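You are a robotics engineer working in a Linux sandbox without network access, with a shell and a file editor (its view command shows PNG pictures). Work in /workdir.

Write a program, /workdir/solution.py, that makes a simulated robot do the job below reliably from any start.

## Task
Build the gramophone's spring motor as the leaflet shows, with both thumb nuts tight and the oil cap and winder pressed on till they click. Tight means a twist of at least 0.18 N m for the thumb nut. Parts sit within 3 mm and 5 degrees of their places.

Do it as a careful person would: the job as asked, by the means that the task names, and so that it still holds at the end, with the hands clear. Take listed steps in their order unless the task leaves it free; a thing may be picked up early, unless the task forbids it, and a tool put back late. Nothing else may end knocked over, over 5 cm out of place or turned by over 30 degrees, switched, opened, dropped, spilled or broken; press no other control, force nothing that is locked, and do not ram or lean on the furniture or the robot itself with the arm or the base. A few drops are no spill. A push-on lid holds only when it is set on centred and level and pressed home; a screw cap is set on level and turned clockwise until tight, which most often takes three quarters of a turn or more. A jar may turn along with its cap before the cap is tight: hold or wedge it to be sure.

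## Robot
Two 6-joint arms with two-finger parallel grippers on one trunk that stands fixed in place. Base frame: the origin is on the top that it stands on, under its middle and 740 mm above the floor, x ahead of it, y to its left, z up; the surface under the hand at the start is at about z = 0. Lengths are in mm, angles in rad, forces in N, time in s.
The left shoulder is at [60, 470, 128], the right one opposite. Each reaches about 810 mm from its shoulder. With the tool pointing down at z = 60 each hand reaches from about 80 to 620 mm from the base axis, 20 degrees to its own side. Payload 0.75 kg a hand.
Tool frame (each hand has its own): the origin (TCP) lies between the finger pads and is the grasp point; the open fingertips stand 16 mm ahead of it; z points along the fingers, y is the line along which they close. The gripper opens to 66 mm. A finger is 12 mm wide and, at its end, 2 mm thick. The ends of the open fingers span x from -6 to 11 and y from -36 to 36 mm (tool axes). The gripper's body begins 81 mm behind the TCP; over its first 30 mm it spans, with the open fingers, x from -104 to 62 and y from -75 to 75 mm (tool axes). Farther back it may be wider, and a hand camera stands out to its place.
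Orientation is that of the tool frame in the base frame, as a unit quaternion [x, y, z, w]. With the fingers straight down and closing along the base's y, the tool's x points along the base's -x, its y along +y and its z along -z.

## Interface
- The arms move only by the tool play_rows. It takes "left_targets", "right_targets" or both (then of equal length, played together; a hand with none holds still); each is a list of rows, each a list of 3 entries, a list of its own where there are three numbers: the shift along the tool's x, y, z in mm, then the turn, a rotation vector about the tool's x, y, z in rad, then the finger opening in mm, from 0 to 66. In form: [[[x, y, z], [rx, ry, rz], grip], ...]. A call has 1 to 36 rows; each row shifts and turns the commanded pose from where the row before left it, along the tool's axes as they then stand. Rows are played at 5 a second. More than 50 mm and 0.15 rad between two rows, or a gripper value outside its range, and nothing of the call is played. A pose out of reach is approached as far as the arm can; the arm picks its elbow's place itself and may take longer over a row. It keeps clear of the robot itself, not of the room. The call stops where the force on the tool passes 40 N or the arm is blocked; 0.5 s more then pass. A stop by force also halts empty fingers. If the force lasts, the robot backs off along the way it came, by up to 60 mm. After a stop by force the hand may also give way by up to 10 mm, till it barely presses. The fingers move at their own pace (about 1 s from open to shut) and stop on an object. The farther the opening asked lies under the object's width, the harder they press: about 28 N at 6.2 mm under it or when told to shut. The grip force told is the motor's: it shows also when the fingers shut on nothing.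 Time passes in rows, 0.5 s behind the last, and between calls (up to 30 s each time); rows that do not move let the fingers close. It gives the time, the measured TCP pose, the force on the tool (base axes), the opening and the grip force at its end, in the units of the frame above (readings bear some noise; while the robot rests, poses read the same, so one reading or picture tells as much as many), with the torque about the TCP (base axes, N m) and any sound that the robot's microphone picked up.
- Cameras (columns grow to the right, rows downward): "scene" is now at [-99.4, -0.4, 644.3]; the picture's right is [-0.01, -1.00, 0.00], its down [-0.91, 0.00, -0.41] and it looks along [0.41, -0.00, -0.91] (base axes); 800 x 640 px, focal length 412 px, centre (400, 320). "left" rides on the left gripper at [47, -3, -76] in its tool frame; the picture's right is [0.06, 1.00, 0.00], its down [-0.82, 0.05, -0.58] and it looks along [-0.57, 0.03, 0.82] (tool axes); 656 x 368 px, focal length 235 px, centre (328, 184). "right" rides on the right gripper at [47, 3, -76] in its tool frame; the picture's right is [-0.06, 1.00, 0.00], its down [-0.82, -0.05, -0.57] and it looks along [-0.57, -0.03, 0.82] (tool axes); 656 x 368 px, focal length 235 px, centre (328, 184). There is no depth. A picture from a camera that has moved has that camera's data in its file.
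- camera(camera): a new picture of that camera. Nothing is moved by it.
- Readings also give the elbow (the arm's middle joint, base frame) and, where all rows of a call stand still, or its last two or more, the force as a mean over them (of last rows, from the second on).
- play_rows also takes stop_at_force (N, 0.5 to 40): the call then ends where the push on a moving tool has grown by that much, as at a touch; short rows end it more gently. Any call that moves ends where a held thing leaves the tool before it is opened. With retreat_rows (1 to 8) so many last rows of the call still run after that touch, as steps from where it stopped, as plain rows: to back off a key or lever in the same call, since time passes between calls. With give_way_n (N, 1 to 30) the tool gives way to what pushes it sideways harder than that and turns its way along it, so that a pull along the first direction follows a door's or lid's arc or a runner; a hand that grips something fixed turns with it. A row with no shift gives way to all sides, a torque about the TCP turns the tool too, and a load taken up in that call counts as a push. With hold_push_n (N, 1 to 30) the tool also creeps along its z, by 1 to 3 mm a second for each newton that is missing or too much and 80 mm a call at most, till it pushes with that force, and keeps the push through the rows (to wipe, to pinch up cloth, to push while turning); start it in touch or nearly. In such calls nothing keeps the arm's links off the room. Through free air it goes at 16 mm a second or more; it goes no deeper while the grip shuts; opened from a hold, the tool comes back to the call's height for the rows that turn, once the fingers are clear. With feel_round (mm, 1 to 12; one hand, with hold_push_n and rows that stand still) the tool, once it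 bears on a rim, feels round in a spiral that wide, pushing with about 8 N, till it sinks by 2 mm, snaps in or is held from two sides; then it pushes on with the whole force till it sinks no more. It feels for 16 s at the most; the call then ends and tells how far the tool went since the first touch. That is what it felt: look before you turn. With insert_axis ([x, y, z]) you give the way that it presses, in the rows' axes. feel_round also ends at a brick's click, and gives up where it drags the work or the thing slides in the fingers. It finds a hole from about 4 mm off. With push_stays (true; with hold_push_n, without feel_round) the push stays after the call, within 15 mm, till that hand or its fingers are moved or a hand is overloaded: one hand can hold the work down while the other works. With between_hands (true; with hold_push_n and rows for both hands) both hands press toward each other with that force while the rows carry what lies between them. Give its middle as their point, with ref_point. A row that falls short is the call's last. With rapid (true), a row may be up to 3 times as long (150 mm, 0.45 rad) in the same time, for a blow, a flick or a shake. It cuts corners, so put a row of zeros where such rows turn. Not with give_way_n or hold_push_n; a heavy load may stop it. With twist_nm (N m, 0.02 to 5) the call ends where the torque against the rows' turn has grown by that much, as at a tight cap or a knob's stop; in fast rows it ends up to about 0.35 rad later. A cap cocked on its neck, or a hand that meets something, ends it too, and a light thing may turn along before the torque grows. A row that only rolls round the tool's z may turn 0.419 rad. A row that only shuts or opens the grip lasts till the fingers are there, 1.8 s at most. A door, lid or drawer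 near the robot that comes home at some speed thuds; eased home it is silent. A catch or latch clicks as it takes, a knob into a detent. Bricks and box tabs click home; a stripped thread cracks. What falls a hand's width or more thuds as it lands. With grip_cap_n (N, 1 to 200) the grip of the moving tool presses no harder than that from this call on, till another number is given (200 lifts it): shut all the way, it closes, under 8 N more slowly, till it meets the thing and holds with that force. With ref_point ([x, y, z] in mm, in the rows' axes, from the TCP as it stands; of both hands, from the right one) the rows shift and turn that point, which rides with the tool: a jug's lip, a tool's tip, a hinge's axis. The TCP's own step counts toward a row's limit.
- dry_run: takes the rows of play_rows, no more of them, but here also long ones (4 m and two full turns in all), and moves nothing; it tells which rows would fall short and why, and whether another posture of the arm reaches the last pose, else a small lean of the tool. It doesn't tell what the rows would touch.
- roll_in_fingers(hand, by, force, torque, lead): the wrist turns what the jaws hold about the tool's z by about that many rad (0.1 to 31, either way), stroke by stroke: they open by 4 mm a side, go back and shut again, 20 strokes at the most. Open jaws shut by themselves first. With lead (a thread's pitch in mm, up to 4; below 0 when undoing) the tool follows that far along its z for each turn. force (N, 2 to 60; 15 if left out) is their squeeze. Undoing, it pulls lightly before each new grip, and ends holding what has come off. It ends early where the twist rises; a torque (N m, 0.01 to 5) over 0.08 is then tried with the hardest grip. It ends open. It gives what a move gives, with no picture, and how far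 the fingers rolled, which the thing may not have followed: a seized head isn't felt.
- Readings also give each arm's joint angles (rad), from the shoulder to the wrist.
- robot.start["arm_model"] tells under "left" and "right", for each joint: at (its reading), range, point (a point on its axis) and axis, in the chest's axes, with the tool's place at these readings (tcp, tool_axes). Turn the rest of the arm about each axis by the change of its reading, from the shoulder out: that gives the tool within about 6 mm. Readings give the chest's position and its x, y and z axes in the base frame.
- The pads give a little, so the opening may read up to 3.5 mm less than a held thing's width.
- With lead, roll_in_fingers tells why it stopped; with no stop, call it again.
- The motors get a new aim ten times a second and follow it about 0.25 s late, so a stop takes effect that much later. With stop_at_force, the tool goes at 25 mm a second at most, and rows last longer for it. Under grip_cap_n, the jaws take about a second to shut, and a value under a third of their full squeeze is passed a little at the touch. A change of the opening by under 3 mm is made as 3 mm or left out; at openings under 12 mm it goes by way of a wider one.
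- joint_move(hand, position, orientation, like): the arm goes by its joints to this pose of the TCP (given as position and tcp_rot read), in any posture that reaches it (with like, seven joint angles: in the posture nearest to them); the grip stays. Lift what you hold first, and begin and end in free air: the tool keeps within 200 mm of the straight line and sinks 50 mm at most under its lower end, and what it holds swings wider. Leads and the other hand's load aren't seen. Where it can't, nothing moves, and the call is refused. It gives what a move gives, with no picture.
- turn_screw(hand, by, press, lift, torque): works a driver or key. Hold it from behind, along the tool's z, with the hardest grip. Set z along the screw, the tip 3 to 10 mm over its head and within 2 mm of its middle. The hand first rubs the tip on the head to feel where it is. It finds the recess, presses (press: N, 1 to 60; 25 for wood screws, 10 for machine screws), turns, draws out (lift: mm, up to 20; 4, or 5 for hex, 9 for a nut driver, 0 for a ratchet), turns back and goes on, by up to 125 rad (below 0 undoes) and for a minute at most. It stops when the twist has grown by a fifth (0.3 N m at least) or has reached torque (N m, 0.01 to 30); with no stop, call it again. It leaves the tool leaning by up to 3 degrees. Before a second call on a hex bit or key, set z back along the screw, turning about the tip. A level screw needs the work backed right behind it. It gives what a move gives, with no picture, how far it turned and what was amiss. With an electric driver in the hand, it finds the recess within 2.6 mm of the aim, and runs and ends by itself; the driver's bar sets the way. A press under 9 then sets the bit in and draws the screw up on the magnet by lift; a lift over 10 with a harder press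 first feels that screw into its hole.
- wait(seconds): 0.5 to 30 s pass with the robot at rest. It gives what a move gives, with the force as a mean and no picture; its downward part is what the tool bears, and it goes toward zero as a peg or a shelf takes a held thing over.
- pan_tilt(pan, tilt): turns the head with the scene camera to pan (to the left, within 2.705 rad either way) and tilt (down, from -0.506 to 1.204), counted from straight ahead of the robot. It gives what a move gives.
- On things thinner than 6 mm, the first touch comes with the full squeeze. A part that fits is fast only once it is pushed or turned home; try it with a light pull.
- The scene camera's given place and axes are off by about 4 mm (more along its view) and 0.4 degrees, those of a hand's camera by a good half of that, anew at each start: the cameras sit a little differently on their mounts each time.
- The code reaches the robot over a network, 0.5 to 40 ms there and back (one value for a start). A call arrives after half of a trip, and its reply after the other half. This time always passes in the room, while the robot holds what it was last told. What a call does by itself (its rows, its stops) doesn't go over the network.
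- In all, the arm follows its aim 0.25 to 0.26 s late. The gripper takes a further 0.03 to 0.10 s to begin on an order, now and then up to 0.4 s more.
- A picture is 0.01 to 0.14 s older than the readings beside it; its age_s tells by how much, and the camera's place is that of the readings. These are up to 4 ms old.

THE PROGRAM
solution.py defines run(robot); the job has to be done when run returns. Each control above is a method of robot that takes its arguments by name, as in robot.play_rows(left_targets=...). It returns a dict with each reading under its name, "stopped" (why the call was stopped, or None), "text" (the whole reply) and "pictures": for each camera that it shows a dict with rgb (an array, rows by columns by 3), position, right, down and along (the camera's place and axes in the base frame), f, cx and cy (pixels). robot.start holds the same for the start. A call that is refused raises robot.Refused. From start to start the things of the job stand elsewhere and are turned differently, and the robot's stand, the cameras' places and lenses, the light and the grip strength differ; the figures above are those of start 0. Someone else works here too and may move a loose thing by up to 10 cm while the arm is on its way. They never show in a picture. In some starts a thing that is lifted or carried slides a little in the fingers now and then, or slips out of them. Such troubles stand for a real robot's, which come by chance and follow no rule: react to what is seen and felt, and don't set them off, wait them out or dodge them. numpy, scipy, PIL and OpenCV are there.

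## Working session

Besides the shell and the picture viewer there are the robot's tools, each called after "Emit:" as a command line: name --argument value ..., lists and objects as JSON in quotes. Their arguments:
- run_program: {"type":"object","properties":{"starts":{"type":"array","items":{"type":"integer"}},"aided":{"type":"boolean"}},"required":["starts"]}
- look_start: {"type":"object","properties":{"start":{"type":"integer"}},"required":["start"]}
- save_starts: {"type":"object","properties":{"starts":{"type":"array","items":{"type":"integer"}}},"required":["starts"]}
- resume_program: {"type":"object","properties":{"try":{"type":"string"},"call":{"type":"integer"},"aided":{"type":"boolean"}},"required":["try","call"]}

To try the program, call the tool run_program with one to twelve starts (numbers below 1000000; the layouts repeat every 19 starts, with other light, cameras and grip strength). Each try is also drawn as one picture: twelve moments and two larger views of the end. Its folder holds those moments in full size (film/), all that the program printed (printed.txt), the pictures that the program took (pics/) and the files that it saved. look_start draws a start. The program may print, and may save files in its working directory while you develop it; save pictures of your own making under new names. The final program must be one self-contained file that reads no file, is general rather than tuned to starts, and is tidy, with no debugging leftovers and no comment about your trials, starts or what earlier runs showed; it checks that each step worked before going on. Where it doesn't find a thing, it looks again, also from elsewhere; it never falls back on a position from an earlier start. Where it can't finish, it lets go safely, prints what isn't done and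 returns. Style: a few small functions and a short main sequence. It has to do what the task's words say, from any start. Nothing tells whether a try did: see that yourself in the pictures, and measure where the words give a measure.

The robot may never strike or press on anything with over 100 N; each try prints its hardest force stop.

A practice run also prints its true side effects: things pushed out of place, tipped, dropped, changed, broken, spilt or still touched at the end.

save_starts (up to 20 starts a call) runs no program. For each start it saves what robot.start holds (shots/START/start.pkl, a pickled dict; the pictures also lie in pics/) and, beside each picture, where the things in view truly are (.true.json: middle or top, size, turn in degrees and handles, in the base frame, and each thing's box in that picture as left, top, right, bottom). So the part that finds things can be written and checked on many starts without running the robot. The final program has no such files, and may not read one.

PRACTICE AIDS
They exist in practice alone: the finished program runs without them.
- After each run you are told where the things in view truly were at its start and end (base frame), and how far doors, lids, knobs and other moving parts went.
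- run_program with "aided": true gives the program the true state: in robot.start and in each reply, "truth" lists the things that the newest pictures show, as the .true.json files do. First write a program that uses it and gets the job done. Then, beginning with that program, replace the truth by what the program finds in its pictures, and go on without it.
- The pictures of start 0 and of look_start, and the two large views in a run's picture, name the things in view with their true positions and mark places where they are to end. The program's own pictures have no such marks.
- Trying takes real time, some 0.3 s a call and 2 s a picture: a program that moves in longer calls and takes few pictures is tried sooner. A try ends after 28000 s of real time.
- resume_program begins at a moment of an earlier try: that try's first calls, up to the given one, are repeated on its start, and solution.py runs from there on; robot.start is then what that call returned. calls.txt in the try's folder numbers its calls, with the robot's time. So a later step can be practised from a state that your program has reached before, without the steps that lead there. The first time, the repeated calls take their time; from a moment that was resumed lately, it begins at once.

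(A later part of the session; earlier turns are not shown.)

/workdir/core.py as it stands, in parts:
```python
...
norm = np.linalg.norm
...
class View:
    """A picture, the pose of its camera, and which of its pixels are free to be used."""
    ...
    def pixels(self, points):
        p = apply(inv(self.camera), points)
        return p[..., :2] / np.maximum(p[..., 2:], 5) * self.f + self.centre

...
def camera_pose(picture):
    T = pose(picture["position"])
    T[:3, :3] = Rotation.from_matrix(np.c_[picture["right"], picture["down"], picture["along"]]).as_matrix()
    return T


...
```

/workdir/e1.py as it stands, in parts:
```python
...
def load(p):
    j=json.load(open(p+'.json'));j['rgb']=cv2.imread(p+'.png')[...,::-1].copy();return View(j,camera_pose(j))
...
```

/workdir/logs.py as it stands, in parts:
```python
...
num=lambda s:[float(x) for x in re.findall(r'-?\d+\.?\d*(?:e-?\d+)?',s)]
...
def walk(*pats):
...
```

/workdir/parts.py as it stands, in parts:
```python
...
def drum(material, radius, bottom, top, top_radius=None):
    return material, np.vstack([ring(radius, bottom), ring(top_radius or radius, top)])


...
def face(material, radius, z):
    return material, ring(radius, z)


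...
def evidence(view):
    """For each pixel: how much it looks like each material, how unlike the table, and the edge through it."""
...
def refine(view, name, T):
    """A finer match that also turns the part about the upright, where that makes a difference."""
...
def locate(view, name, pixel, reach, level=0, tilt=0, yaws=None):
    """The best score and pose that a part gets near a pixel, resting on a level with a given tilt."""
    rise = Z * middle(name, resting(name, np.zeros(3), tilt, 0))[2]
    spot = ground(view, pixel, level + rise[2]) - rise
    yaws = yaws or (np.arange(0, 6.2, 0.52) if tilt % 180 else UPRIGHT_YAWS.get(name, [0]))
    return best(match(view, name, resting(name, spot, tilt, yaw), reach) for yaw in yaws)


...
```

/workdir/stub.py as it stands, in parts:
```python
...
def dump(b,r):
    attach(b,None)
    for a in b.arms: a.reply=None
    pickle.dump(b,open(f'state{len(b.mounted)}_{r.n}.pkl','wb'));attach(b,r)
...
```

```bash
cd /workdir && cat parts.py
```

```text
from core import *

# ---------------------------------------------------------------- the parts
# A shape is a list of convex pieces, each a material and a cloud of points.

def ring(radius, z):
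    return circle([0, 0, z], radius, 0)[:, :3]


def drum(material, radius, bottom, top, top_radius=None):
    return material, np.vstack([ring(radius, bottom), ring(top_radius or radius, top)])


def block(material, half_x, half_y, bottom, top):
    return material, np.vstack([corners(-half_x, half_x, -half_y, half_y, z) for z in (bottom, top)])


def face(material, radius, z):
    return material, ring(radius, z)


def bore(height, radius=3.4):
    return [face("hole", radius, -0.01), face("hole", radius, height + 0.02)]


def placed(piece, position, turn=(0, 0, 0)):
    return piece[0], apply(pose(position, turn), piece[1])


def ball(position, radius):
    return "steel", position + radius * np.vstack([ring(np.cos(a), np.sin(a)) for a in np.linspace(-1.3, 1.3, 7)])


POSTS = np.array([[0, 90.5, 90], [0, 45.3, 85], [0, 9, 68], [0, -23.3, 95], [0, -53.5, 79], [0, -90.5, 90]])

SHAPES = {
    "fibre wheel": [drum("mirror", 5.5, 0, 5), drum("red", 22.8, 5, 11), drum("mirror", 5.5, 11, 25),
                    drum("mirror", 8.6, 25, 38), face("steel", 8.4, 38.01), *bore(38, 3.1)],
    "spring barrel": [drum("dark", 23.7, 0, 19), drum("brass", 27.8, 19, 25), *bore(25, 3.1)],
    "ratchet": [drum("dark", 10.5, 0, 15), face("dark", 10.4, 15.01), *bore(15, 3.1)],
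    "brass wheel": [drum("mirror", 6, 0, 17), drum("mirror", 8.6, 17, 27), drum("brass", 22.8, 27, 32),
                    drum("brass", 7.5, 32, 40.5), *bore(40.5)],
    "governor": [drum("mirror", 6.7, 0, 13), drum("mirror", 4.8, 13, 31), drum("brass", 8.5, 31, 40.5), *bore(40.5),
                 *[ball([11.5 * np.cos(a), 11.5 * np.sin(a), 22], 4.5) for a in np.radians([90, 210, 330])]],
    "pillar": [drum("mirror", 9, 0, 42), face("steel", 8.8, 42.01), *bore(42)],
    "rubber cushion": [drum("red", 9.8, 0, 9), *bore(9)],
    "thumb nut": [drum("brass", 12.7, 0, 13), *bore(13, 3.1)],
    "turntable hub": [drum("mirror", 15, 0, 9), drum("steel", 15, 9, 11.5, 7.5), drum("mirror", 7.5, 11.5, 17, 6.5), *bore(17)],
    "oil cap": [drum("cream", 8, 0, 14), drum("white", 8, 14, 17, 5.5), face("hole", 3.1, -0.01)],
    "winder": [drum("brass", 9, 0, 18), face("hole", 3.2, -0.01), block("brass", 13, 2.2, 18.3, 33.5),
               *[placed(drum("brass", 10.2, -2.2, 2.2), [x, 0, 28.8], X * np.pi / 2) for x in (-13.2, 13.2)]],
    "motor bridge": [block("green", 105, 14, 0, 9), *[placed(face("hole", 3.7, 9.02), [y, 0, 0]) for y in POSTS[:, 1]]],
    "motor bed": [block("dark", 55, 115, 8, PLATE_TOP), ("brass", LABEL)],
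}
# Seen from close by, a cap on its side is as bright there as on its top.
LYING_SHAPES = {"oil cap": [drum("pale", 8, 0, 14), drum("pale", 8, 14, 17, 5.5)]}
CLOUDS = {name: np.vstack([points for _, points in shape]) for name, shape in SHAPES.items()}
HEIGHTS = {name: points[:, 2].max() for name, points in CLOUDS.items()}
SMALL_PARTS = [name for name, points in CLOUDS.items() if np.ptp(points) < 100]
Thing = namedtuple("Thing", "name pose score")

# How each part may lie when it doesn't stand: the tilt of its axis in degrees.
TILTS = {"governor": [90], "brass wheel": [61, 180], "fibre wheel": [116], "winder": [108], "pillar": [90],
         "rubber cushion": [90], "thumb nut": [90], "oil cap": [90]}

# The headings to try for standing parts that aren't round.
UPRIGHT_YAWS = {"governor": (0, 0.7, 1.4), "winder": np.arange(0, 3, 0.52), "motor bed": (-0.3, 0, 0.3)}


def upright(T):
    return T[2, 2] > 0.95


def has_heading(name, T):
    """Whether a turn about the upright makes a difference to a part at pose T."""
    return name in ("winder", "motor bridge") or abs(T[2, 2]) < 0.95


def middle(name, T):
    return apply(T, Z * HEIGHTS[name] / 2)


def resting(name, spot, tilt, yaw):
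    """The pose of a part that rests on the table or a ledge with its middle over a spot."""
    T = pose(turn=Z * yaw) @ pose(turn=X * np.radians(tilt))
    T[:3, 3] = spot - np.r_[middle(name, T)[:2], apply(T, CLOUDS[name])[:, 2].min() if tilt else 0]
    return T


# ---------------------------------------------------------------- finding parts

# How telling each material is, and the ranges of its log brightness, redness and blueness against the table top.
MATERIALS = {
    "table": (0, [[-0.5, -0.05, -0.1], [0.2, 0.05, 0.06]]),
    "wood": (0, [[-0.9, 0.09, -0.45], [0.12, 0.32, -0.08]]),
    "plate": (0, [[-9, -0.6, -0.35], [-0.5, 0.3, 9]]),
    "brass": (1, [[-2.2, -0.02, -9], [0.6, 0.28, -0.38]], [[0.05, -0.02, -9], [0.9, 0.14, -0.12]]),
    "red": (1, [[-9, 0.35, -9], [0, 9, 9]]),
    "green": (1, [[-9, -9, -9], [0, -0.25, 9]]),
    "dark": (1, [[-9, -0.4, -0.2], [-0.9, 0.2, 9]]),
    "hole": (0.7, [[-9, -9, -9], [-1.1, 9, 9]]),
    "steel": (1, [[-1.7, -0.3, 0.08], [9, 0.15, 9]]),
    "mirror": (0.5, [[-1.8, -0.2, -0.5], [-0.33, 0.5, 9]], [[-1.8, -0.2, 0.1], [9, 0.1, 9]]),
    "paper": (1, [[-0.7, -0.2, 0.03], [9, 0.05, 9]]),
    "white": (1, [[0.13, -0.08, -0.02], [9, 0.04, 0.11]]),
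    "cream": (0.5, [[-0.5, -0.1, 0.03], [0.4, 0.04, 0.13]]),
}
MATERIALS["pale"] = 1, MATERIALS["white"][1], MATERIALS["cream"][1]


def ground(view, pixels, z=0):
    """Where the rays of pixels meet the level z."""
    rays = np.concatenate([(pixels - view.centre) / view.f, np.ones_like(pixels[..., :1])], -1) @ view.camera[:3, :3].T
    return view.camera[:3, 3] + rays * (z - view.camera[2, 3]) / np.minimum(rays[..., 2:], -1e-3)


def edge_field(layers):
    """Cosine and sine of twice the edges' angle, and the edges' strength."""
    gx, gy = (np.array([cv2.Sobel(layer, -1, *d, scale=1 / 8) for layer in layers]) for d in ((1, 0), (0, 1)))
    power = (gx ** 2 + gy ** 2).sum(0) + 1e-9
    return (gx ** 2 - gy ** 2).sum(0) / power, (2 * gx * gy).sum(0) / power, np.sqrt(power)


def likeness(tones, material):
    insides = [np.minimum(tones - low, high - tones) for low, high in np.float32(MATERIALS[material][1:])]
    return np.max([np.clip(inside / np.float32([0.25, 0.05, 0.07]) + 0.5, 0, 1).prod(-1) for inside in insides], 0)


def pixel_grid(view):
    return np.indices(view.free.shape)[::-1].transpose(1, 2, 0).astype(float)


def tones_of(view):
    """Log brightness, redness and blueness of each pixel against the table top around it."""
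    tones = np.log(view.smooth + 8) @ np.float32([[1 / 3, 1, 0], [1 / 3, -1, -1], [1 / 3, 0, 1]])
    spots = ground(view, pixel_grid(view))
    samples = tones[(view.free > 0) & (abs(spots[..., 0] - 170) < 230) & (abs(spots[..., 1]) < 600)][::13]
    if len(samples) > 100:
        table = np.median(samples[samples[:, 0] >= np.median(samples[:, 0])], 0)
        for _ in range(5):
            table = np.average(samples, 0, 1e-9 + np.exp(-0.5 * (((samples - table) / [0.2, 0.05, 0.08]) ** 2).sum(1)))
        tones = tones - np.float32(table)
    tones = tones @ np.float32([[1, 0.1, -0.27], [0, 1, 0], [0, 0, 1]])
    plain = likeness(tones, "table") * view.free
    return tones - cv2.blur(tones * plain[..., None], (61, 61)) / (cv2.blur(plain, (61, 61))[..., None] + 0.05)


def evidence(view):
    """For each pixel: how much it looks like each material, how unlike the table, and the edge through it."""
    tones = tones_of(view)
    maps = {material: likeness(tones, material) * view.free for material in MATERIALS}
    cosine, sine, strength = edge_field(np.log(view.smooth + 8).transpose(2, 0, 1))
    weight = strength / (strength + 0.08) * view.free
    unshadowed = tones - np.clip(tones, np.float32([-0.7, 0, -0.04]), np.float32([0.1, 0.03, 0]))
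    odd = np.minimum(norm(unshadowed / np.float32([0.4, 0.22, 0.13]), axis=-1), 1) * view.free
    return dict(maps, cosine=cosine * weight, sine=sine * weight, odd=odd)


def draw(view, shape, T, margin, fine=3):
    """How much of each pixel of a window every piece covers, and the window's corner."""
    pixels = [view.pixels(apply(T, points)) for _, points in shape]
    corner = np.floor(np.vstack(pixels).min(0)).astype(int) - margin
    size = np.minimum(np.ceil(np.vstack(pixels).max(0)).astype(int) + margin + 1 - corner, 700)
    level = apply(inv(T), view.camera[:3, 3])[2]
    labels = np.zeros(size[::-1] * fine, np.uint8)
    for i in np.argsort([-abs(points[:, 2].mean() - level) for _, points in shape]):
        hull = cv2.convexHull(np.int32(((pixels[i] - corner + 0.5) * fine - 0.5) * 8))
        cv2.fillConvexPoly(labels, hull, int(i) + 1, shift=3)
    return [cv2.resize(np.float32(labels == i), size, interpolation=cv2.INTER_AREA) for i in range(len(shape) + 1)], corner


def window(image, corner, size):
    return cv2.warpAffine(image, np.float32([[1, 0, -corner[0]], [0, 1, -corner[1]]]), tuple(size), flags=cv2.INTER_NEAREST)


def templates(view, name, T, scale):
    """What a part at pose T adds to each map of evidence, and the corner of the window for it."""
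    band = int(np.ceil(1 + 2.5 * scale))
    shape = SHAPES[name] if upright(T) or scale < 1 else LYING_SHAPES.get(name, SHAPES[name])
    layers, corner = draw(view, shape, T, band + 1)
    edged = layers[:-3] if name == "winder" else layers  # the three pieces of its wings are one seamless plate
    cosine, sine, strength = edge_field([cv2.GaussianBlur(layer, (0, 0), 0.7) for layer in edged])
    out, total = {}, 1e-9
    for material in {m for m, _ in shape}:
        inside = sum(layer for layer, (m, _) in zip(layers[1:], shape) if m == material)
        around = cv2.dilate(inside, cv2.getStructuringElement(cv2.MORPH_ELLIPSE, (2 * band + 1,) * 2)) - inside
        weight = MATERIALS[material][0] * inside.sum() ** 0.4
        out[material] = weight * (inside / (inside.sum() + 1e-6) - around / (around.sum() + 1e-6))
        total += weight
    out = {material: 0.5 * template / total for material, template in out.items()}
    strength *= 0.7 / strength.sum()
    return dict(out, cosine=cosine * strength, sine=sine * strength), corner


def match(view, name, T, reach):
    """Shifts a part level, by up to reach mm, to where it best explains the picture. Gives its score and pose."""
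    if view.maps is None:
        view.maps = evidence(view)
    centre = middle(name, T)
    depth = apply(inv(view.camera), centre)[2]
    if depth < 40 or norm(view.pixels(centre) - view.centre) > 500:
        return 0.0, T
    expected, corner = templates(view, name, T, view.f / depth)
    r = int(np.ceil(reach * view.f / depth))
    scores = sum(cv2.matchTemplate(window(view.maps[key], corner - r, np.array(template.shape[::-1]) + 2 * r),
                                   np.float32(template), cv2.TM_CCORR) for key, template in expected.items())
    _, score, _, peak = cv2.minMaxLoc(cv2.resize(scores, None, fx=5, fy=5, interpolation=cv2.INTER_CUBIC))
    return score, moved(T, ground(view, view.pixels(centre) + (np.array(peak) - 2) / 5 - r, centre[2]) - centre)


def turned(name, T, angle):
    centre = pose(middle(name, T))
    return centre @ pose(turn=Z * angle) @ inv(centre) @ T


def best(matches):
    return max(matches, key=lambda m: m[0])


def refine(view, name, T):
    """A finer match that also turns the part about the upright, where that makes a difference."""
    score, T = match(view, name, T, 3)
    if name in UPRIGHT_YAWS or has_heading(name, T):
        for angle in 0.2 / 2 ** (np.arange(4) if name in SMALL_PARTS else np.arange(1, 7)):
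            score, T = best([(score, T)] + [match(view, name, turned(name, T, a), 2) for a in (angle, -angle)])
    return score, T


def refine_widely(view, name, T):
    """As refine, but a lying winder, whose three lobes look much alike, is tried all three ways round."""
    turns = (0, 2.09, -2.09) if name == "winder" and not upright(T) else (0,)
    return best(refine(view, name, match(view, name, turned(name, T, a), 6)[1] if a else T) for a in turns)


def bridge_outline(eye):
    return np.vstack([line(a, b, 0, 4.0) for a, b in sides(corners(-105, 105, -14, 14, 9))]
                     + [circle([y, 0, 9], 3.7, 0) for y in POSTS[:, 1]])


def relocate(view, name, T, reach):
    """The score and pose of a part that a close picture shows within reach of pose T."""
    if name != "motor bridge":
        return refine(view, name, match(view, name, T, reach)[1])
    start = slide(view, T, bridge_outline, 2 * reach)
    T, _, found = fit(view, T, bridge_outline, [reach, reach, 2, 0.005, 0.02, 0.05], start=start)
    return 2 * found - 1.2, T


def locate(view, name, pixel, reach, level=0, tilt=0, yaws=None):
    """The best score and pose that a part gets near a pixel, resting on a level with a given tilt."""
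    rise = Z * middle(name, resting(name, np.zeros(3), tilt, 0))[2]
    spot = ground(view, pixel, level + rise[2]) - rise
    yaws = yaws or (np.arange(0, 6.2, 0.52) if tilt % 180 else UPRIGHT_YAWS.get(name, [0]))
    return best(match(view, name, resting(name, spot, tilt, yaw), reach) for yaw in yaws)


def silhouette(view, points):
    return cv2.convexHull(np.int32(np.clip(view.pixels(points), -3000, 3000).round()))


def find_bed(view):
    """The score and pose of the motor bed, sought widely before the robot."""
    T = locate(view, "motor bed", view.pixels(200 * X), 200)[1]
    return refine(view, "motor bed", match(view, "motor bed", T, 15)[1])
```

```bash
cd /workdir && cat room.py && cat stub.py && cat logs.py
```

```text
from parts import *

# ---------------------------------------------------------------- the table top

CELL = 3.0
GRID = np.stack(np.meshgrid(np.arange(-150, 760, CELL), np.arange(-660, 660, CELL), [0], indexing="ij"), -1)[:, :, 0]
TABLE = (GRID[..., 0] > -50) & (abs(GRID[..., 1]) < 520) & (GRID[..., 0] < np.where(abs(GRID[..., 1] - 60) < 460, 640, 550))
BOARD_TOP, REST_TOP, BRIDGE_TOP = 12, 22, 69
LEAFLET = np.array([[x, y, 2.1 * x] for x in (0, 130) for y in (-215, 215)])


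def cells(points):
    """The indices of the points' cells in a map of the table."""
    at = np.clip(np.int32((points[..., :2] - GRID[0, 0, :2]) / CELL + 0.5), 0, np.array(GRID.shape[:2]) - 1)
    return at[..., 0], at[..., 1]


def disc(radius):
    return cv2.getStructuringElement(cv2.MORPH_ELLIPSE, (2 * int(radius) + 1,) * 2)


def outline_on_grid(points):
    return cv2.convexHull(np.stack(cells(points)[::-1], -1))


def footprint(points):
    return cv2.fillConvexPoly(np.zeros(GRID.shape[:2], np.uint8), outline_on_grid(points), 1) > 0


def from_above(view, image, z=0):
    return view.sample(np.float32(image), view.pixels(GRID + Z * z))


def patches(mask, least_area):
    """The patches of a map once its gaps are closed and its thin streaks gone, the largest first."""
    mask = cv2.morphologyEx(cv2.morphologyEx(np.uint8(mask), cv2.MORPH_CLOSE, disc(2)), cv2.MORPH_OPEN, disc(2))
    _, labels, stats, _ = cv2.connectedComponentsWithStats(mask)
    areas = stats[1:, cv2.CC_STAT_AREA] * CELL ** 2
    return [labels == i + 1 for i in np.argsort(-areas) if areas[i] > least_area]


def base_plate(arm, z):
    """The corners of the octagon that an arm stands on, from its front round its inner side."""
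    angles = arm.sign * np.radians(22.5 - 45 * np.arange(8))
    return 108.2 * np.c_[np.cos(angles), np.sin(angles), 0 * angles] + [*arm.shoulder[:2], z]


def robot_feet(arms):
    """The solids of the camera's pole and of the arms' bases."""
    pole = np.vstack([ring(33, 0), ring(33, 120), ring(30, 300) - 90 * X])
    base = drum("dark", 70, 0, 120)[1], block("dark", 65, 66, 0, 60)[1] - 140 * X
    plates = [np.vstack([base_plate(arm, 0), base_plate(arm, 12)]) for arm in arms]
    return [drum("dark", 48, 0, 50)[1], pole] + plates + [piece + arm.shoulder * [1, 1, 0] for arm in arms for piece in base]


def true_camera(view, arms):
    """The scene camera's pose, corrected by the edges of the arms' base plates."""
    edges = np.vstack([line(*base_plate(arm, z)[i:i + 2], -arm.sign, 3.0) for arm in arms for i, z in enumerate((12, 0, 0, 0))])
    T, _, found = fit(view, np.eye(4), lambda eye: edges, [6, 6, 6, 0.002, 0.002, 0.008], (8, 6, 4, 3, 2, 2))
    note('plates', found, twist_of(T) * [1, 1, 1, 57, 57, 57])  #dev
    return inv(T) @ view.camera if found > 0.6 else view.camera


def height_map(solids):
    heights = np.zeros(GRID.shape[:2], np.float32)
    for solid in sorted(solids, key=lambda points: points[:, 2].max()):
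        cv2.fillConvexPoly(heights, outline_on_grid(solid), float(solid[:, 2].max()))
    return heights


def find_leaflet(view):
    """The score and pose of the leaflet's bottom edge: a long straight line with paper behind it and none before."""
    paper = view.maps["paper"] + view.maps["steel"] - view.maps["dark"]
    found = []
    for yaw in np.arange(-0.35, 0.36, 0.015):
        points = apply(pose(turn=Z * yaw), GRID[GRID[:, 0, 0] > 280])
        strips = cv2.blur(view.sample(np.clip(paper, 0, 2), view.pixels(points)), (int(420 / CELL), 1))
        rise = cv2.filter2D(strips, -1, np.r_[[-1 / 14] * 7, [1 / 14] * 7], borderType=cv2.BORDER_REPLICATE)
        _, score, _, (column, row) = cv2.minMaxLoc(rise[:90])
        found.append((score, pose(points[row, column], Z * yaw)))
    return best(found)


def fixtures(feet, leaflet):
    """Heights of the robot's own feet and of the leaflet, which leans back."""
    behind, aside, _ = np.moveaxis(apply(inv(leaflet), GRID) + 6 * X, -1, 0)
    return np.maximum(np.minimum(height_map(feet), 120), np.float32(np.clip(2.1 * behind, 0, 270) * (abs(aside) < 220)))


def table_edge(view, side):
    """How far out the table top reaches on one side; a wall may stand there."""
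    ys = np.arange(500, 800, CELL)
    points = np.stack(np.meshgrid(np.arange(120, 560, 10), side * ys, [0]), -1)[:, :, 0]
    is_table = np.percentile(view.sample(view.maps["table"], view.pixels(points)), 85, axis=1) > 0.4
    return max(550, ys[np.cumsum(is_table - 0.5).argmax()])


def ledges(view, fixed, bed):
    """The level at which a part would stand on each cell: on the table, on wood or on the bed."""
    wood, green = (from_above(view, view.maps[material], BOARD_TOP) > 0.4 for material in ("wood", "green"))
    levels = np.zeros(GRID.shape[:2], np.float32)
    plate = footprint(apply(bed, CLOUDS["motor bed"]))
    for patch in patches((wood | green) & TABLE & (fixed == 0) & ~plate, 3000):
        if (patch & wood).sum() * CELL ** 2 > 1200:
            levels[footprint(cv2.boxPoints(cv2.minAreaRect(np.float32(GRID[patch][:, :2]))))] = BOARD_TOP
    levels[plate] = PLATE_TOP
    return levels


def bed_solids(bed):
    return [apply(bed, LABEL)] + [apply(bed, drum("mirror", 3, PLATE_TOP - top, 0)[1] + [x, y, top]) for x, y, top in POSTS]


def find_bridge(view, fixed, levels):
    """The bridge, from the long green patch that it makes."""
    found = []
    for patch in patches((from_above(view, view.maps["green"], 27) > 0.4) & TABLE & (fixed == 0), 2500)[:2]:
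        centre = GRID[patch].mean(0) + 27 * Z
        yaw = heading(np.linalg.svd(GRID[patch] - centre + 27 * Z, full_matrices=False)[2][0])
        level = {0: 0, BOARD_TOP: REST_TOP}.get(np.median(levels[patch]), PLATE_TOP)
        for turn in (yaw, yaw + np.pi):
            T = locate(view, "motor bridge", view.pixels(centre), 25, level, yaws=[turn])[1]
            found.append(refine(view, "motor bridge", T))
    return [Thing("motor bridge", T, score) for score, T in sorted(found, key=lambda f: -f[0])[:1]]


def level_at(view, levels, spot):
    """The level on which a part at a spot stands; that is the board's only if wood shows around it."""
    around = view.pixels(ring(28, BOARD_TOP) + spot * [1, 1, 0])[None]
    wood, table = (view.sample(np.float32(view.maps[material]), around).sum() for material in ("wood", "table"))
    level = levels[cells(spot)]
    return 0 if level == BOARD_TOP and wood < 0.8 * table else level


def identify(view, pixel, reach, levels, names, doubt=0.1):
    """Each of the named parts as it would best explain the picture near a pixel, the best first."""
    def rated(name, score, T):
        level = apply(T, CLOUDS[name])[:, 2].min()
        afloat = abs(level_at(view, levels, middle(name, T)) - level) > 2
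        return Thing(name, T, score - doubt * sum([afloat, level > BOARD_TOP + 2, upright(T) == (name == "winder")]))

    things = []
    for level in 0, BOARD_TOP, PLATE_TOP, BRIDGE_TOP:
        near = levels[cells(ground(view, pixel, max(level, 15)) + ring(25, 0))]
        for name in names if level in (0, *near) else ():
            for tilt in [0] + TILTS.get(name, []):
                things.append(rated(name, *locate(view, name, pixel, reach, level, tilt)))
    things.sort(key=lambda thing: -thing.score)
    things[:4] = [rated(thing.name, *refine_widely(view, thing.name, thing.pose)) for thing in things[:4]]
    return sorted(things, key=lambda thing: -thing.score)


def sightings(view, fixed, levels, solids, names):
    """Every spot that stands out from the table, and isn't one of the known solids, with what it could be."""
    spots, scale = ground(view, pixel_grid(view)), view.f / view.camera[2, 3]
    open_table = (TABLE & (cv2.dilate(fixed, disc(1)) == 0))[cells(spots)]
    open_table &= norm(spots - view.camera[:3, 3], axis=-1) < 2.2 * view.camera[2, 3]
    level = cv2.dilate(levels, disc(4))[cells(ground(view, pixel_grid(view), 10))]
    plain = (level == BOARD_TOP) * view.maps["wood"] + (level >= PLATE_TOP) * view.maps["plate"]
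    odd = np.float32(view.maps["odd"] * (1 - plain) * open_table)

    def rule_out(image, points):
        hull = silhouette(view, points)
        cv2.polylines(cv2.fillConvexPoly(image, hull, 0), [hull], True, 0, int(12 * scale) + 1)

    for solid in solids:
        rule_out(odd, solid)
    odd = cv2.morphologyEx(odd, cv2.MORPH_OPEN, disc(0.5 + 3.5 * scale))
    odd = (cv2.GaussianBlur(odd, (0, 0), 3 * scale) + 0.2 * cv2.GaussianBlur(odd, (0, 0), 12 * scale)) * (odd > 0.15)
    found = []
    for _ in range(120):
        _, peak, _, pixel = cv2.minMaxLoc(odd)
        if peak < 0.24:
            break
        cv2.circle(odd, pixel, int(15 * scale), 0, -1)
        found.append(identify(view, np.array(pixel, float), 18, levels, names))
        if found[-1][0].score > 0.45:
            rule_out(odd, apply(found[-1][0].pose, CLOUDS[found[-1][0].name]))
    return sorted(found, key=lambda ranked: -ranked[0].score)


def distance(a, b):
    return norm((middle(a.name, a.pose) - middle(b.name, b.pose))[:2])


def share_out(found, names):
    """Gives each named part the spot that suits it best. Of two sightings of one spot, the earlier counts."""
    spots = []
    for ranked in found:
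        if all(distance(ranked[0], kept[0]) > 6 + min(abs(CLOUDS[kept[0].name][:, 0]).max(), 16) for kept in spots):
            spots.append(ranked)
    choices = [[next(thing for thing in ranked if thing.name == name) for name in names] for ranked in spots]
    gains = [[thing.score - 0.5 * (ranked[0].score - thing.score) for thing in row] for ranked, row in zip(spots, choices)]
    gains = np.maximum(np.reshape(gains, (len(spots), len(names))) - 0.12, 0)
    given = {i: choices[i][j] for i, j in zip(*linear_sum_assignment(-gains)) if gains[i, j] > 0}
    return list(given.values()), [ranked[0] for i, ranked in enumerate(spots) if i not in given and ranked[0].score > 0.35]
import sys,os,pickle,time,traceback; sys.path.insert(0,'/workdir')
from job import *
np.set_printoptions(precision=1, suppress=True, linewidth=200)
class Proxy:
    def __init__(s,r,n=0): s.r,s.n,s.start,s.Refused=r,n,r.start,r.Refused
    def __getattr__(s,k):
        def f(**a):
            s.n+=1;return getattr(s.r,k)(**a)
        return f
def attach(b,r):
    b.robot=r
    for a in b.arms: a.robot=r
def dump(b,r):
    attach(b,None)
    for a in b.arms: a.reply=None
    pickle.dump(b,open(f'state{len(b.mounted)}_{r.n}.pkl','wb'));attach(b,r)
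def run(robot):
    r=Proxy(robot)
    try:
        if robot.start['t']>1:
            path,*k=open('/workdir/resume.txt').read().split();b=pickle.load(open('/workdir/'+path,'rb'));r.n=int(k[1] if k[1:] else path.split('_')[-1][:-4]);attach(b,r)
            if k: b.mounted=[Thing(s.name,b.seat(s,np.pi/2,s.seat),1) for s in STEPS[:int(k[0])]];b.close_ups=[]
            for a in b.arms: a.read(robot.start);a.sync();a.grip=max(a.opening,30);a.held=None
            if os.path.exists('/workdir/hook.py'): exec(open('/workdir/hook.py').read(),dict(globals(),b=b,r=r,dump=dump))
        else: b=Bench(r);prepare(b)
        for step in STEPS[len(b.mounted):int(open("/workdir/upto.txt").read())]:
            dump(b,r);note('=====',step.name,step.post,r.n);carry_out(b,step)
        for a in b.arms: b.park(a)
        dump(b,r)
    except Exception: print(traceback.format_exc()[-250:]);note(traceback.format_exc())
    finally:
        pickle.dump(dict(pics=PICS),open('log.pkl','wb'));open('log.txt','w').write('\n'.join(LOG))
import sys,re,glob,pickle
from job import *
np.set_printoptions(precision=2,suppress=True,linewidth=200)
num=lambda s:[float(x) for x in re.findall(r'-?\d+\.?\d*(?:e-?\d+)?',s)]
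def view_of(p):
    v=View(dict(rgb=p['rgb'],f=235.3,cx=328,cy=184),p['camera']);v.free=p['free'].copy();return v
def walk(*pats):
    "yields run, line, picture before it, name reached for, step index, frame offset, bed, lines, index"
    for run in sorted(sum((glob.glob(f'runs/{p}*') for p in pats),[])):
        L=[re.sub(' +',' ',l) for l in open(run+'/log.txt').read().split('\n')]
        P=pickle.load(open(run+'/log.pkl','rb'))['pics'];p=name=bed=None;k=-1;off=0
        for i,l in enumerate(L):
            if l.startswith(' #'): p=P[int(l[2:])];p['i']=int(l[2:])
            if l.startswith('====='): k+=1
            if l.startswith('calib'): v=num(l.split('[')[2]);off=np.array([v[0]-200,v[1]-round(v[1]/50)*50,0]);bed=pose([v[0],v[1],0],Z*v[5]/57)
            if l.startswith('reach'): name=re.match(r'reach (.*?) (left|right)',l)[1]
            yield run[5:],l,p,name,k,off,bed,L,i
```

```bash
cd /workdir && cat g4.py h5.py; ls runs/051_start177 | head; cat runs/051_start177/printed.txt | head -30; python3 g4.py 051_start177 5 222 255 285 394 421 566 602 646 715 800
```

```text
import sys,glob,cv2,numpy as np
run=sys.argv[1];cols=int(sys.argv[2]);out=[]
for i in sys.argv[3:]:
    f=glob.glob(f'runs/{run}/pics/{int(i):03d}_*.png')[0]
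    t=cv2.resize(cv2.imread(f)[40:230,228:428],None,fx=1.5,fy=1.5,interpolation=cv2.INTER_CUBIC);t=np.uint8(255*(t/255.)**0.65)
    cv2.putText(t,i,(4,16),0,.6,(0,255,255),2);out.append(t)
while len(out)%cols: out.append(out[0]*0)
cv2.imwrite('w/m.png',np.vstack([np.hstack(out[i:i+cols]) for i in range(0,len(out),cols)]))
import sys,glob,cv2,numpy as np
run=sys.argv[1];cols=int(sys.argv[2]);out=[]
for i in sys.argv[3:]:
    f=glob.glob(f'runs/{run}/pics/{int(i):03d}_*.png')[0];im=cv2.imread(f)
    t=cv2.resize(im[200:480,200:600],(400,280),interpolation=cv2.INTER_CUBIC) if 'scene' in f else im[0:280,128:528].copy();t=np.uint8(255*(t/255.)**0.7)
    cv2.putText(t,i,(4,16),0,.6,(0,255,255),2);out.append(t)
while len(out)%cols: out.append(out[0]*0)
cv2.imwrite('w/m.png',np.vstack([np.hstack(out[i:i+cols]) for i in range(0,len(out),cols)]))
calls.txt
film
film.png
pics
printed.txt
solution.py
Setback with the ratchet: stopped in row 2 (left hand): the held thing left the tool; the commanded pose is now the measured one
Setback with the ratchet: the fingers didn't get the ratchet
Setback with the ratchet: the fingers didn't get the ratchet
Setback with the ratchet: the fingers didn't get the ratchet
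Setback with the ratchet: the fingers didn't get the ratchet
Setback with the ratchet: the fingers didn't get the ratchet
Setback with the ratchet: the fingers didn't get the ratchet
Setback with the ratchet: a pose is out of the arm's reach
Setback with the ratchet: a pose is out of the arm's reach
Setback with the ratchet: a pose is out of the arm's reach
Setback with the ratchet: a pose is out of the arm's reach
Setback with the ratchet: the fingers didn't get the ratchet
Setback with the ratchet: the fingers didn't get the ratchet
Setback with the ratchet: the fingers didn't get the ratchet
Setback with the ratchet: the ratchet isn't where it was seen
Setback with the ratchet: the ratchet slid off its post
Setback with the ratchet: it isn't on its post
Setback with the ratchet: the ratchet isn't where it was seen
Setback with the ratchet: the ratchet slid off its post
Stopped: ratchet on post 2: the ratchet slid off its post
Not done: ratchet on post 2, brass wheel on post 3, governor on post 5, pillar on post 1, pillar on post 6, motor bridge on post 4, rubber cushion on post 1, rubber cushion on post 6, thumb nut on post 1, thumb nut on post 6, winder on post 2, turntable hub on post 4, oil cap on post 5
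```

View /workdir/w/m.png

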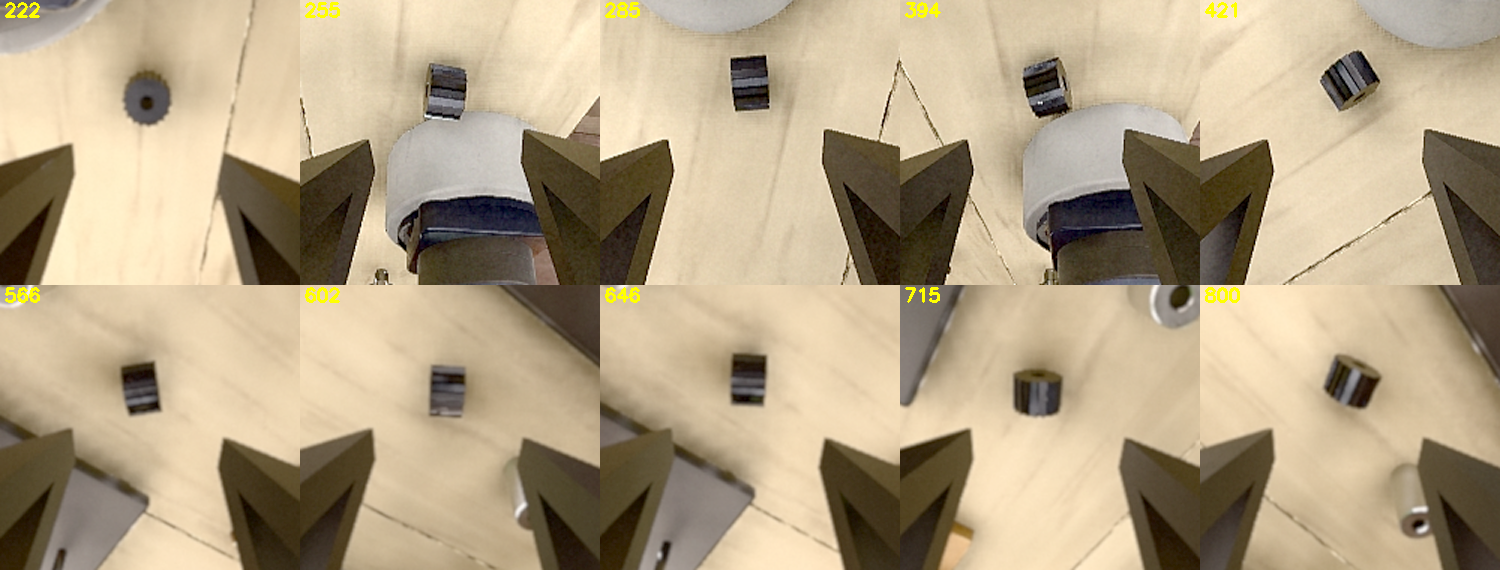

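```bash
cd /workdir && cat h4.py; echo ----; cat h3.py; echo ----; cat runs/051_start177/pics/255_*.json | head -c 900; echo; sed -n '/^class View/,/^def /p' core.py | head -80; nproc
```

```text
from logs import *
cv2.setNumThreads(1)
def job(pat):
    out=[]
    for run,l,p,name,k,off,bed,L,i in walk(pat):
        if l.startswith('inspect') and name!='motor bridge':
            r=[x for x in L[:i] if x.startswith('reach')][-1];v=np.array(num(r.split('[')[1].split(']')[0]))
            ranked=re.findall(r"'(.{1,7}?)(~?)(-?\d+):(\d\.\d+)'",l)
            own=max([float(s) for n,_,_,s in ranked if n==name[:7]]+[0])
            if v[2]>40: continue
            w=view_of(p);px=w.pixels(v+Z*8)
            s=refine(w,'oil cap',locate(w,'oil cap',px,16,0,90)[1])[0]-0.04
            out.append((round(own-s,2),round(own,2),round(s,2),name,run,p['i']))
    return out
from multiprocessing import Pool
R=sum(Pool(2).map(job,[r[5:] for p in ('025','031','035','038') for r in glob.glob(f'runs/{p}_*')]),[])
R=sorted(set(R));print(len(R))
for r in R[:25]: print(*r)
----
from logs import *
import parts
MATERIALS['pale']=(1,*MATERIALS['white'][1:],*MATERIALS['cream'][1:])
MATERIALS['pale2']=(1,[[-0.5,-0.1,0.02],[9,0.04,0.15]])
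MATERIALS['pale3']=(1,[[-0.8,-0.1,0.0],[9,0.05,0.2]])
D=pickle.load(open('w/caps.pkl','rb'))
V=[]
for run,i,p,v,tilt in D:
    w=view_of(p);w.maps=evidence(w);V.append(w)
H=face("hole", 3.1, -0.01)
NOW=SHAPES['oil cap']
def sc(shape,t):
    SHAPES['oil cap']=shape
    return np.array([refine(w,'oil cap',locate(w,'oil cap',w.pixels(d[3]+Z*8),16,d[3][2],t)[1])[0] for d,w in zip(D,V)])
ly=np.array([d[4]>5 for d in D])
def rep(tag,u,l): print(tag,'upright',u[~ly].min().round(2),np.median(u[~ly]).round(2),'margin',np.sort((u-l)[~ly])[:4],'| lying',l[ly],'margin',(l-u)[ly])
U=sc(NOW,0)
for m in ('pale','pale2','pale3'):
    A=[drum(m, 8, 0, 10.5),drum(m, 8, 10.5, 14), drum(m, 8, 14, 17, 5.5),face(m,5.5,17.01)]
    B=[drum(m, 8, 0, 14), drum(m, 8, 14, 17, 5.5),face(m,5.5,17.01)]
    C=[drum(m, 8, 0, 14), drum(m, 8, 14, 17, 5.5)]
    for n,s in (('A',A),('B',B),('C',C)):
        l=sc(s,90);rep(m+n+' vs now',U,l);rep(m+n+' both  ',sc(s,0),l)
----
{"position": [55.1, -174.8, 125.2], "right": [-0.9727, -0.2321, 0.012], "down": [-0.0902, 0.4247, 0.9008], "along": [-0.2141, 0.8751, -0.434], "f": 235.3, "cx": 328.0, "cy": 184.0, "age_s": 0.029}
class View:
    """A picture, the pose of its camera, and which of its pixels are free to be used."""

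    def __init__(self, picture, camera):
        self.rgb, self.f, self.camera = picture["rgb"], picture["f"], camera
        self.centre = np.array([picture["cx"], picture["cy"]]) - 0.5
        self.smooth = cv2.GaussianBlur(self.rgb.astype(np.float32), (0, 0), 0.7)
        self.free = np.zeros(self.rgb.shape[:2], np.uint8)
        self.free[1:-1, 1:-1] = 1
        self.maps = None

    def pixels(self, points):
        p = apply(inv(self.camera), points)
        return p[..., :2] / np.maximum(p[..., 2:], 5) * self.f + self.centre

    def hide(self, polygon, margin=2):
        polygon = np.int32(np.clip(polygon, -3000, 3000).round())
        cv2.fillPoly(self.free, [polygon], 0)
        cv2.polylines(self.free, [polygon], True, 0, 2 * margin)

    def sample(self, image, at):
        at = at.astype(np.float32)
        return cv2.remap(image, at[..., 0], at[..., 1], cv2.INTER_LINEAR)

    def traced(self, T, outline):
        """Pixels and pixel normals of an outline at pose T."""
        at = self.pixels(apply(T, outline[:, :3]))
        along = unit(self.pixels(apply(T, outline[:, :3] + 0.1 * outline[:, 3:6])) - at)
        return at, along[:, ::-1] * [-1, 1]

    def contrast(self, at, normals, polarity):
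        """Strength of the edge across each normal; nan where the picture isn't free."""
        step = self.sample(self.smooth, at + normals) - self.sample(self.smooth, at - normals)
        strength = np.where(polarity == 0, norm(step, axis=-1) / 1.5, polarity * step[..., :2].mean(-1))
        free = self.sample(self.free.astype(np.float32), at) > 0.99
        return np.where(free, strength, np.nan)

    def edges(self, T, outline, reach):
        """The best edge within reach of each outline point: pixels, normals and weights."""
        at, normals = self.traced(T, outline)
        s = np.arange(-reach - 2, reach + 2.1, 0.5)
        strength = self.contrast(at[:, None] + normals[:, None] * s[:, None], normals[:, None], outline[:, 6:])
        padded = np.nan_to_num(strength)
        peak = (padded >= np.roll(padded, 1, 1)) & (padded >= np.roll(padded, -1, 1))
        rating = peak * np.sqrt(np.maximum(padded, 0)) * np.exp(-0.5 * (s / reach) ** 2)
        best = rating[:, 4:-4].argmax(1) + 4
        rows = np.arange(len(at))
        near = strength[rows[:, None], best[:, None] + np.arange(-2, 3)]
        usable = np.isfinite(near).all(1) & (rating[rows, best] > 0)
        near = np.nan_to_num(near)
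        hump = np.maximum(near - 0.6 * near[:, 2:3], 0)
        offset = s[best] + hump @ np.arange(-1, 1.1, 0.5) / (hump.sum(1) + 1e-9)
        weight = usable * np.clip((near[:, 2] - 4) / 16, 0, 1)
        return at + normals * offset[:, None], normals, weight, np.isfinite(strength[:, len(s) // 2])


def slide(view, T, outline, reach):
2
```

```bash
cd /workdir && cat > i0.py <<'EOF'
# cache of inspect close-ups
from logs import *
D=[];seen=set()
for run,l,p,name,k,off,bed,L,i in walk('025','031','035','038','022','023','052','053'):
    if l.startswith('inspect') and name!='motor bridge':
        r=[x for x in L[:i] if x.startswith('reach')][-1];v=np.array(num(r.split('[')[1].split(']')[0]))
        ranked=re.findall(r"'(.{1,7}?)(~?)(-?\d+):(\d\.\d+)'",l)
        own=max([(float(s),t) for n,t,_,s in ranked if n==name[:7]]+[(0,'')])
        g=np.array(num(l.split('[')[1].split(']')[0]))
        tr=[t for t in p.get('truth') or [] if t['name']==name and norm((np.array(t['centre'])+off-v)[:2])<45]
        D.append(dict(run=run,i=p['i'],name=name,v=v,gap=g,own=own[0],lying=own[1]=='~',k=k,tilt=tr[0]['tilt'] if tr else None,centre=np.array(tr[0]['centre'])+off if tr else None,pic=dict(rgb=p['rgb'],camera=p['camera'],free=np.packbits(p['free']))))
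pickle.dump(D,open('w/insp.pkl','wb'));print(len(D))
from collections import Counter
print(Counter((d['name'],d['lying'],None if d['tilt'] is None else round(d['tilt']/15)*15) for d in D))
EOF
cat > il.py <<'EOF'
import pickle,glob,json
from job import *
np.set_printoptions(precision=2,suppress=True,linewidth=200)
cv2.setNumThreads(1)
def data(): return pickle.load(open('/workdir/w/insp.pkl','rb'))
def vw(d):
    p=d['pic'];v=View(dict(rgb=p['rgb'],f=235.3,cx=328,cy=184),p['camera']);v.free=np.unpackbits(p['free']).reshape(368,656);return v
def raw(run,i):
    f=glob.glob(f'/workdir/runs/{run}/pics/{i:03d}_*.png')[0];j=json.load(open(f[:-4]+'.json'));j['rgb']=cv2.imread(f)[...,::-1].copy()
    v=View(j,camera_pose(j));return v
EOF
time python3 i0.py; sed -n '/def look/,/return view/p' core.py
```

```text
1101
Counter({('thumb nut', False, 0): 175, ('rubber cushion', False, 0): 172, ('pillar', False, 0): 168, ('ratchet', False, 0): 69, ('turntable hub', False, 0): 69, ('fibre wheel', False, 0): 67, ('spring barrel', False, 0): 67, ('winder', True, 105): 67, ('oil cap', False, 0): 66, ('governor', False, 0): 64, ('brass wheel', False, 0): 63, ('brass wheel', True, 60): 9, ('governor', True, 90): 9, ('brass wheel', False, 180): 8, ('winder', False, 0): 7, ('brass wheel', True, 180): 6, ('pillar', True, 90): 6, ('brass wheel', False, None): 5, ('oil cap', False, None): 1, ('rubber cushion', False, 180): 1, ('pillar', False, None): 1, ('brass wheel', False, 45): 1})
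    def look(self):
        """The hand camera's picture, without the fingers."""
        reply, tool = self.robot.camera(camera=self.side), self.pose
        view = View(reply["pictures"][self.side], tool @ self.mount)
        for a, b, c, d in (view.pixels(apply(tool, f)) for f in finger_points(self.opening)):
            knuckle = a + (b - a) * 0.25
            edge = knuckle + (knuckle - view.centre) * [9, 0]
            view.hide(np.array([d, c, b, knuckle, edge, [edge[0], d[1] + 99]]))
        PICS.append(dict(tag=str(LOG[-1:])[:60], side=self.side, rgb=view.rgb, camera=view.camera, tool=self.pose, q=self.q, opening=self.opening, truth=reply.get('truth'), free=view.free.copy(), hold=self.hold, held=self.held))  #dev
        LOG.append(f'   #{len(PICS) - 1}')  #dev
        return view
real	0m6.629s
user	0m1.833s
sys	0m3.801s
```

```bash
cd /workdir && cat > i1.py <<'EOF'
from il import *
D=[d for d in data() if d['name']=='ratchet']
V=[vw(d) for d in D];PX=[w.pixels(d['v']+Z*7) for d,w in zip(D,V)];LV=[d['v'][2] for d in D]
pix={255:(145,90),285:(150,82),394:(147,88),421:(150,80),566:(140,103),602:(147,105),646:(148,95),715:(137,108),800:(152,97)}
LW=[raw('051_start177',i) for i in pix];LP=[np.array(p)/1.5+[228,40] for p in pix.values()]
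for w in V+LW: w.maps=evidence(w)
def sc(W,P,L,t): return np.array([refine(w,'ratchet',locate(w,'ratchet',p,16,l,t)[1])[0] for w,p,l in zip(W,P,L)])
U=sc(V,PX,LV,0);UL=sc(LW,LP,[0]*9,0)
print('upright own',np.sort(U)[:5],np.median(U),'lying as upright',UL)
def rep(tag):
    a=sc(V,PX,LV,90);b=sc(LW,LP,[0]*9,90);print(tag,'margin upright',np.sort(U-a)[:6],np.median(U-a).round(2),'| lying',b,'margin',b-UL)
rep('plain')
def teeth(n,mat='dark'):
    A=np.linspace(0,2*np.pi,n+1)
    return [(mat,np.array([[10.5*np.cos(t),10.5*np.sin(t),z] for t in (a,b) for z in (0,15)])) for a,b in zip(A,A[1:])]
MATERIALS['iron']=(1,MATERIALS['dark'][1],[[-1.7,-0.3,0.08],[-0.3,0.15,9]])
for w in V+LW: w.maps=evidence(w)
for m in 'dark','iron':
  for tag,s in dict(body=[drum(m,10.5,0,15)],faces=[drum(m,10.5,0,15),face(m,10.4,15.01),face(m,10.4,-0.01)],t8=[drum(m,10.5,0,15)]+teeth(8,m),t12=[drum(m,10.5,0,15)]+teeth(12,m)).items():
    LYING_SHAPES['ratchet']=s;rep(m+tag)
EOF
time python3 i1.py
```

```text
upright own [0.52 0.55 0.56 0.58 0.58] 0.7183142900466919 lying as upright [0.44 0.41 0.44 0.44 0.45 0.36 0.44 0.58 0.49]
plain margin upright [-0.01 -0.01 -0.   -0.    0.    0.01] 0.07 | lying [0.78 0.95 0.74 0.86 0.89 0.74 0.92 0.87 0.85] margin [0.34 0.54 0.3  0.43 0.44 0.38 0.48 0.3  0.36]
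darkbody margin upright [-0.13 -0.11 -0.1  -0.07 -0.07 -0.07] 0.0 | lying [0.8  0.95 0.77 0.87 0.93 0.74 0.93 0.9  0.86] margin [0.36 0.54 0.33 0.44 0.49 0.38 0.49 0.32 0.37]
darkfaces margin upright [-0.02 -0.01 -0.01 -0.01  0.01  0.02] 0.08 | lying [0.77 0.95 0.75 0.83 0.94 0.74 0.92 0.82 0.83] margin [0.34 0.54 0.31 0.4  0.49 0.38 0.49 0.24 0.34]
darkt8 margin upright [0.05 0.07 0.07 0.08 0.1  0.1 ] 0.14 | lying [0.6  0.8  0.6  0.68 0.83 0.65 0.84 0.61 0.64] margin [0.17 0.38 0.16 0.25 0.38 0.3  0.4  0.03 0.16]
darkt12 margin upright [0.09 0.1  0.1  0.11 0.11 0.11] 0.17 | lying [0.65 0.79 0.58 0.66 0.8  0.66 0.82 0.6  0.62] margin [0.21 0.38 0.14 0.22 0.35 0.3  0.39 0.02 0.13]
ironbody margin upright [-0.16 -0.14 -0.11 -0.1  -0.07 -0.06] -0.0 | lying [0.84 0.99 0.66 0.95 0.99 0.9  0.96 0.95 0.92] margin [0.4  0.57 0.22 0.52 0.54 0.54 0.52 0.37 0.44]
ironfaces margin upright [-0.04 -0.02 -0.02 -0.01  0.    0.01] 0.09 | lying [0.81 0.99 0.64 0.91 0.99 0.9  0.96 0.87 0.89] margin [0.37 0.57 0.21 0.48 0.55 0.54 0.52 0.29 0.4 ]
iront8 margin upright [0.06 0.07 0.08 0.1  0.11 0.11] 0.16 | lying [0.65 0.84 0.63 0.76 0.87 0.81 0.88 0.66 0.71] margin [0.22 0.43 0.2  0.33 0.42 0.45 0.44 0.08 0.22]
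iront12 margin upright [0.1  0.1  0.11 0.11 0.11 0.11] 0.17 | lying [0.68 0.83 0.62 0.74 0.84 0.82 0.86 0.65 0.68] margin [0.25 0.42 0.18 0.31 0.39 0.46 0.42 0.07 0.19]
real	1m18.466s
user	1m14.740s
sys	0m2.016s
```

```bash
cd /workdir && cat runs/051_start178/printed.txt | sort | uniq -c; ls runs/051_start178/pics | sed -n '/^2[89]\|^[3-9]/p' | tr '\n' ' ' | head -c 2500; echo; ls runs | tail -12; cat runs/053*/log.txt | cut -c1-220 | tail -30
```

```text
      1 Not done: governor on post 5, pillar on post 1, pillar on post 6, motor bridge on post 4, rubber cushion on post 1, rubber cushion on post 6, thumb nut on post 1, thumb nut on post 6, winder on post 2, turntable hub on post 4, oil cap on post 5
      1 Setback with the governor: the fingers didn't get the governor
     16 Setback with the governor: the governor isn't where it was seen
      1 Stopped: governor on post 5: the governor isn't where it was seen
282_left.json 282_left.png 289_left.json 289_left.png 295_scene.json 295_scene.png 300_left.json 300_left.png 302_left.json 302_left.png 316_scene.json 316_scene.png 321_left.json 321_left.png 323_left.json 323_left.png 327_left.json 327_left.png 342_scene.json 342_scene.png 347_left.json 347_left.png 357_left.json 357_left.png 367_left.json 367_left.png 377_right.json 377_right.png 387_left.json 387_left.png 396_right.json 396_right.png 406_left.json 406_left.png 416_right.json 416_right.png 425_left.json 425_left.png 435_right.json 435_right.png 444_left.json 444_left.png 454_right.json 454_right.png 459_scene.json 459_scene.png 464_left.json 464_left.png 478_scene.json 478_scene.png 483_left.json 483_left.png 493_left.json 493_left.png 502_left.json 502_left.png 512_right.json 512_right.png 521_left.json 521_left.png 530_right.json 530_right.png 540_left.json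 540_left.png 549_right.json 549_right.png 559_left.json 559_left.png 568_right.json 568_right.png 577_left.json 577_left.png 587_right.json 587_right.png 592_scene.json 592_scene.png 597_left.json 597_left.png 610_scene.json 610_scene.png 615_left.json 615_left.png 624_left.json 624_left.png 634_right.json 634_right.png 643_left.json 643_left.png 653_right.json 653_right.png 662_left.json 662_left.png 671_right.json 671_right.png 680_left.json 680_left.png 690_right.json 690_right.png 699_left.json 699_left.png 708_right.json 708_right.png 713_scene.json 713_scene.png 718_left.json 718_left.png 731_scene.json 731_scene.png 736_left.json 736_left.png 745_left.json 745_left.png 754_right.json 754_right.png 764_left.json 764_left.png 773_right.json 773_right.png 782_left.json 782_left.png 792_right.json 792_right.png 801_left.json 801_left.png 810_right.json 810_right.png 819_left.json 819_left.png 829_right.json 829_right.png 838_left.json 838_left.png 847_right.json 847_right.png 852_scene.json 852_scene.png 857_left.json 857_left.png 870_scene.json 870_scene.png 875_left.json 875_left.png 884_left.json 884_left.png 893_left.json 893_left.png 903_left.json 903_left.png 912_right.json 912_right.png 921_left.json 921_left.png 930_right.json 930_right.png 939_left.json 939_left.png 949_right.json 949_right.png 958_left.json 958_left.png 967_right.json 967_right.png 976_left.json 976_left.png 985_right.json 985_right.png 990_scene.json 990_scene.png 995_left.json 995_left.png 
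051_start181
051_start182
051_start183
051_start184
051_start185
051_start186
051_start187
052_start177
052_start178
052_start180
052_start184
053_start180
   #1
sight 0.36 [ 0.7 -0.9  0.  -1.4]
   #2
sight 0.44 [ 0.6 -2.   0.  -0. ]
   #3
sight 0.42 [-0.1  0.2  0.  -0. ]
closed 11.8 32.9 12.2 [ 9.3 -0.6  9.2]
reach governor right [ 230.1 -109.2  221.2] yaw 66.23 lean 0.0 room 4
giver [0.2 0.1 0.1]
   #4
sight 0.6 [-0.9 -2.3  0.  -5.7]
   #5
sight 0.55 [-0.  -0.8  0.  -0. ]
   #6
sight 0.44 [-0.1 -0.5  0.  -1.4]
closed 16.7 32.6 16.6 [ 4.3  0.6 47.8]
giver [0.1 0.2 0.3] ([-7.0, 5.0, -4.0], 9)
   #7
in hand 0.34 [-0.3 -0.3  0.   0.2  0.  21.4] ([-9.0, 3.0, -5.0], 5)
bed 0.97 [-0.   0.3  0.9] -0.02
near [-0.  -0.  83.1  0.2 -0.1 -0. ] F [0.6 4.3 1. ] 16.0
sunk [-0.4  2.7 80.7  0.2 -0.3  0.5] F [-2.2 -0.5 15.5] 16.0
   push 4 [205.5 -52.6 112.6] [-1.5 -0.9  1.2]  it sank and bears again, or is held from two sides; the com
felt [ 0.7 -5.4 64.9 -1.2  0.2  0.4] F [-0.8 -1.   0.6] 16.0
   #8
on axis governor 0.38 [-1.5  0.3] ([-7.0, 4.0, -1.0], 5)
lowered [ 0.5 -2.6 37.7 -0.6  0.1 -0.2] F [ 0.9 -0.9  1.8] 16.0
lowered [ 0.8 -1.7 19.3 -0.2 -0.  -0.2] F [-1.6 -2.5 14.3] 16.0
   #9
mounted governor 0.54 [ 0.3 -0. ] [([197.0, -52.0, 38.0], 0)]
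```

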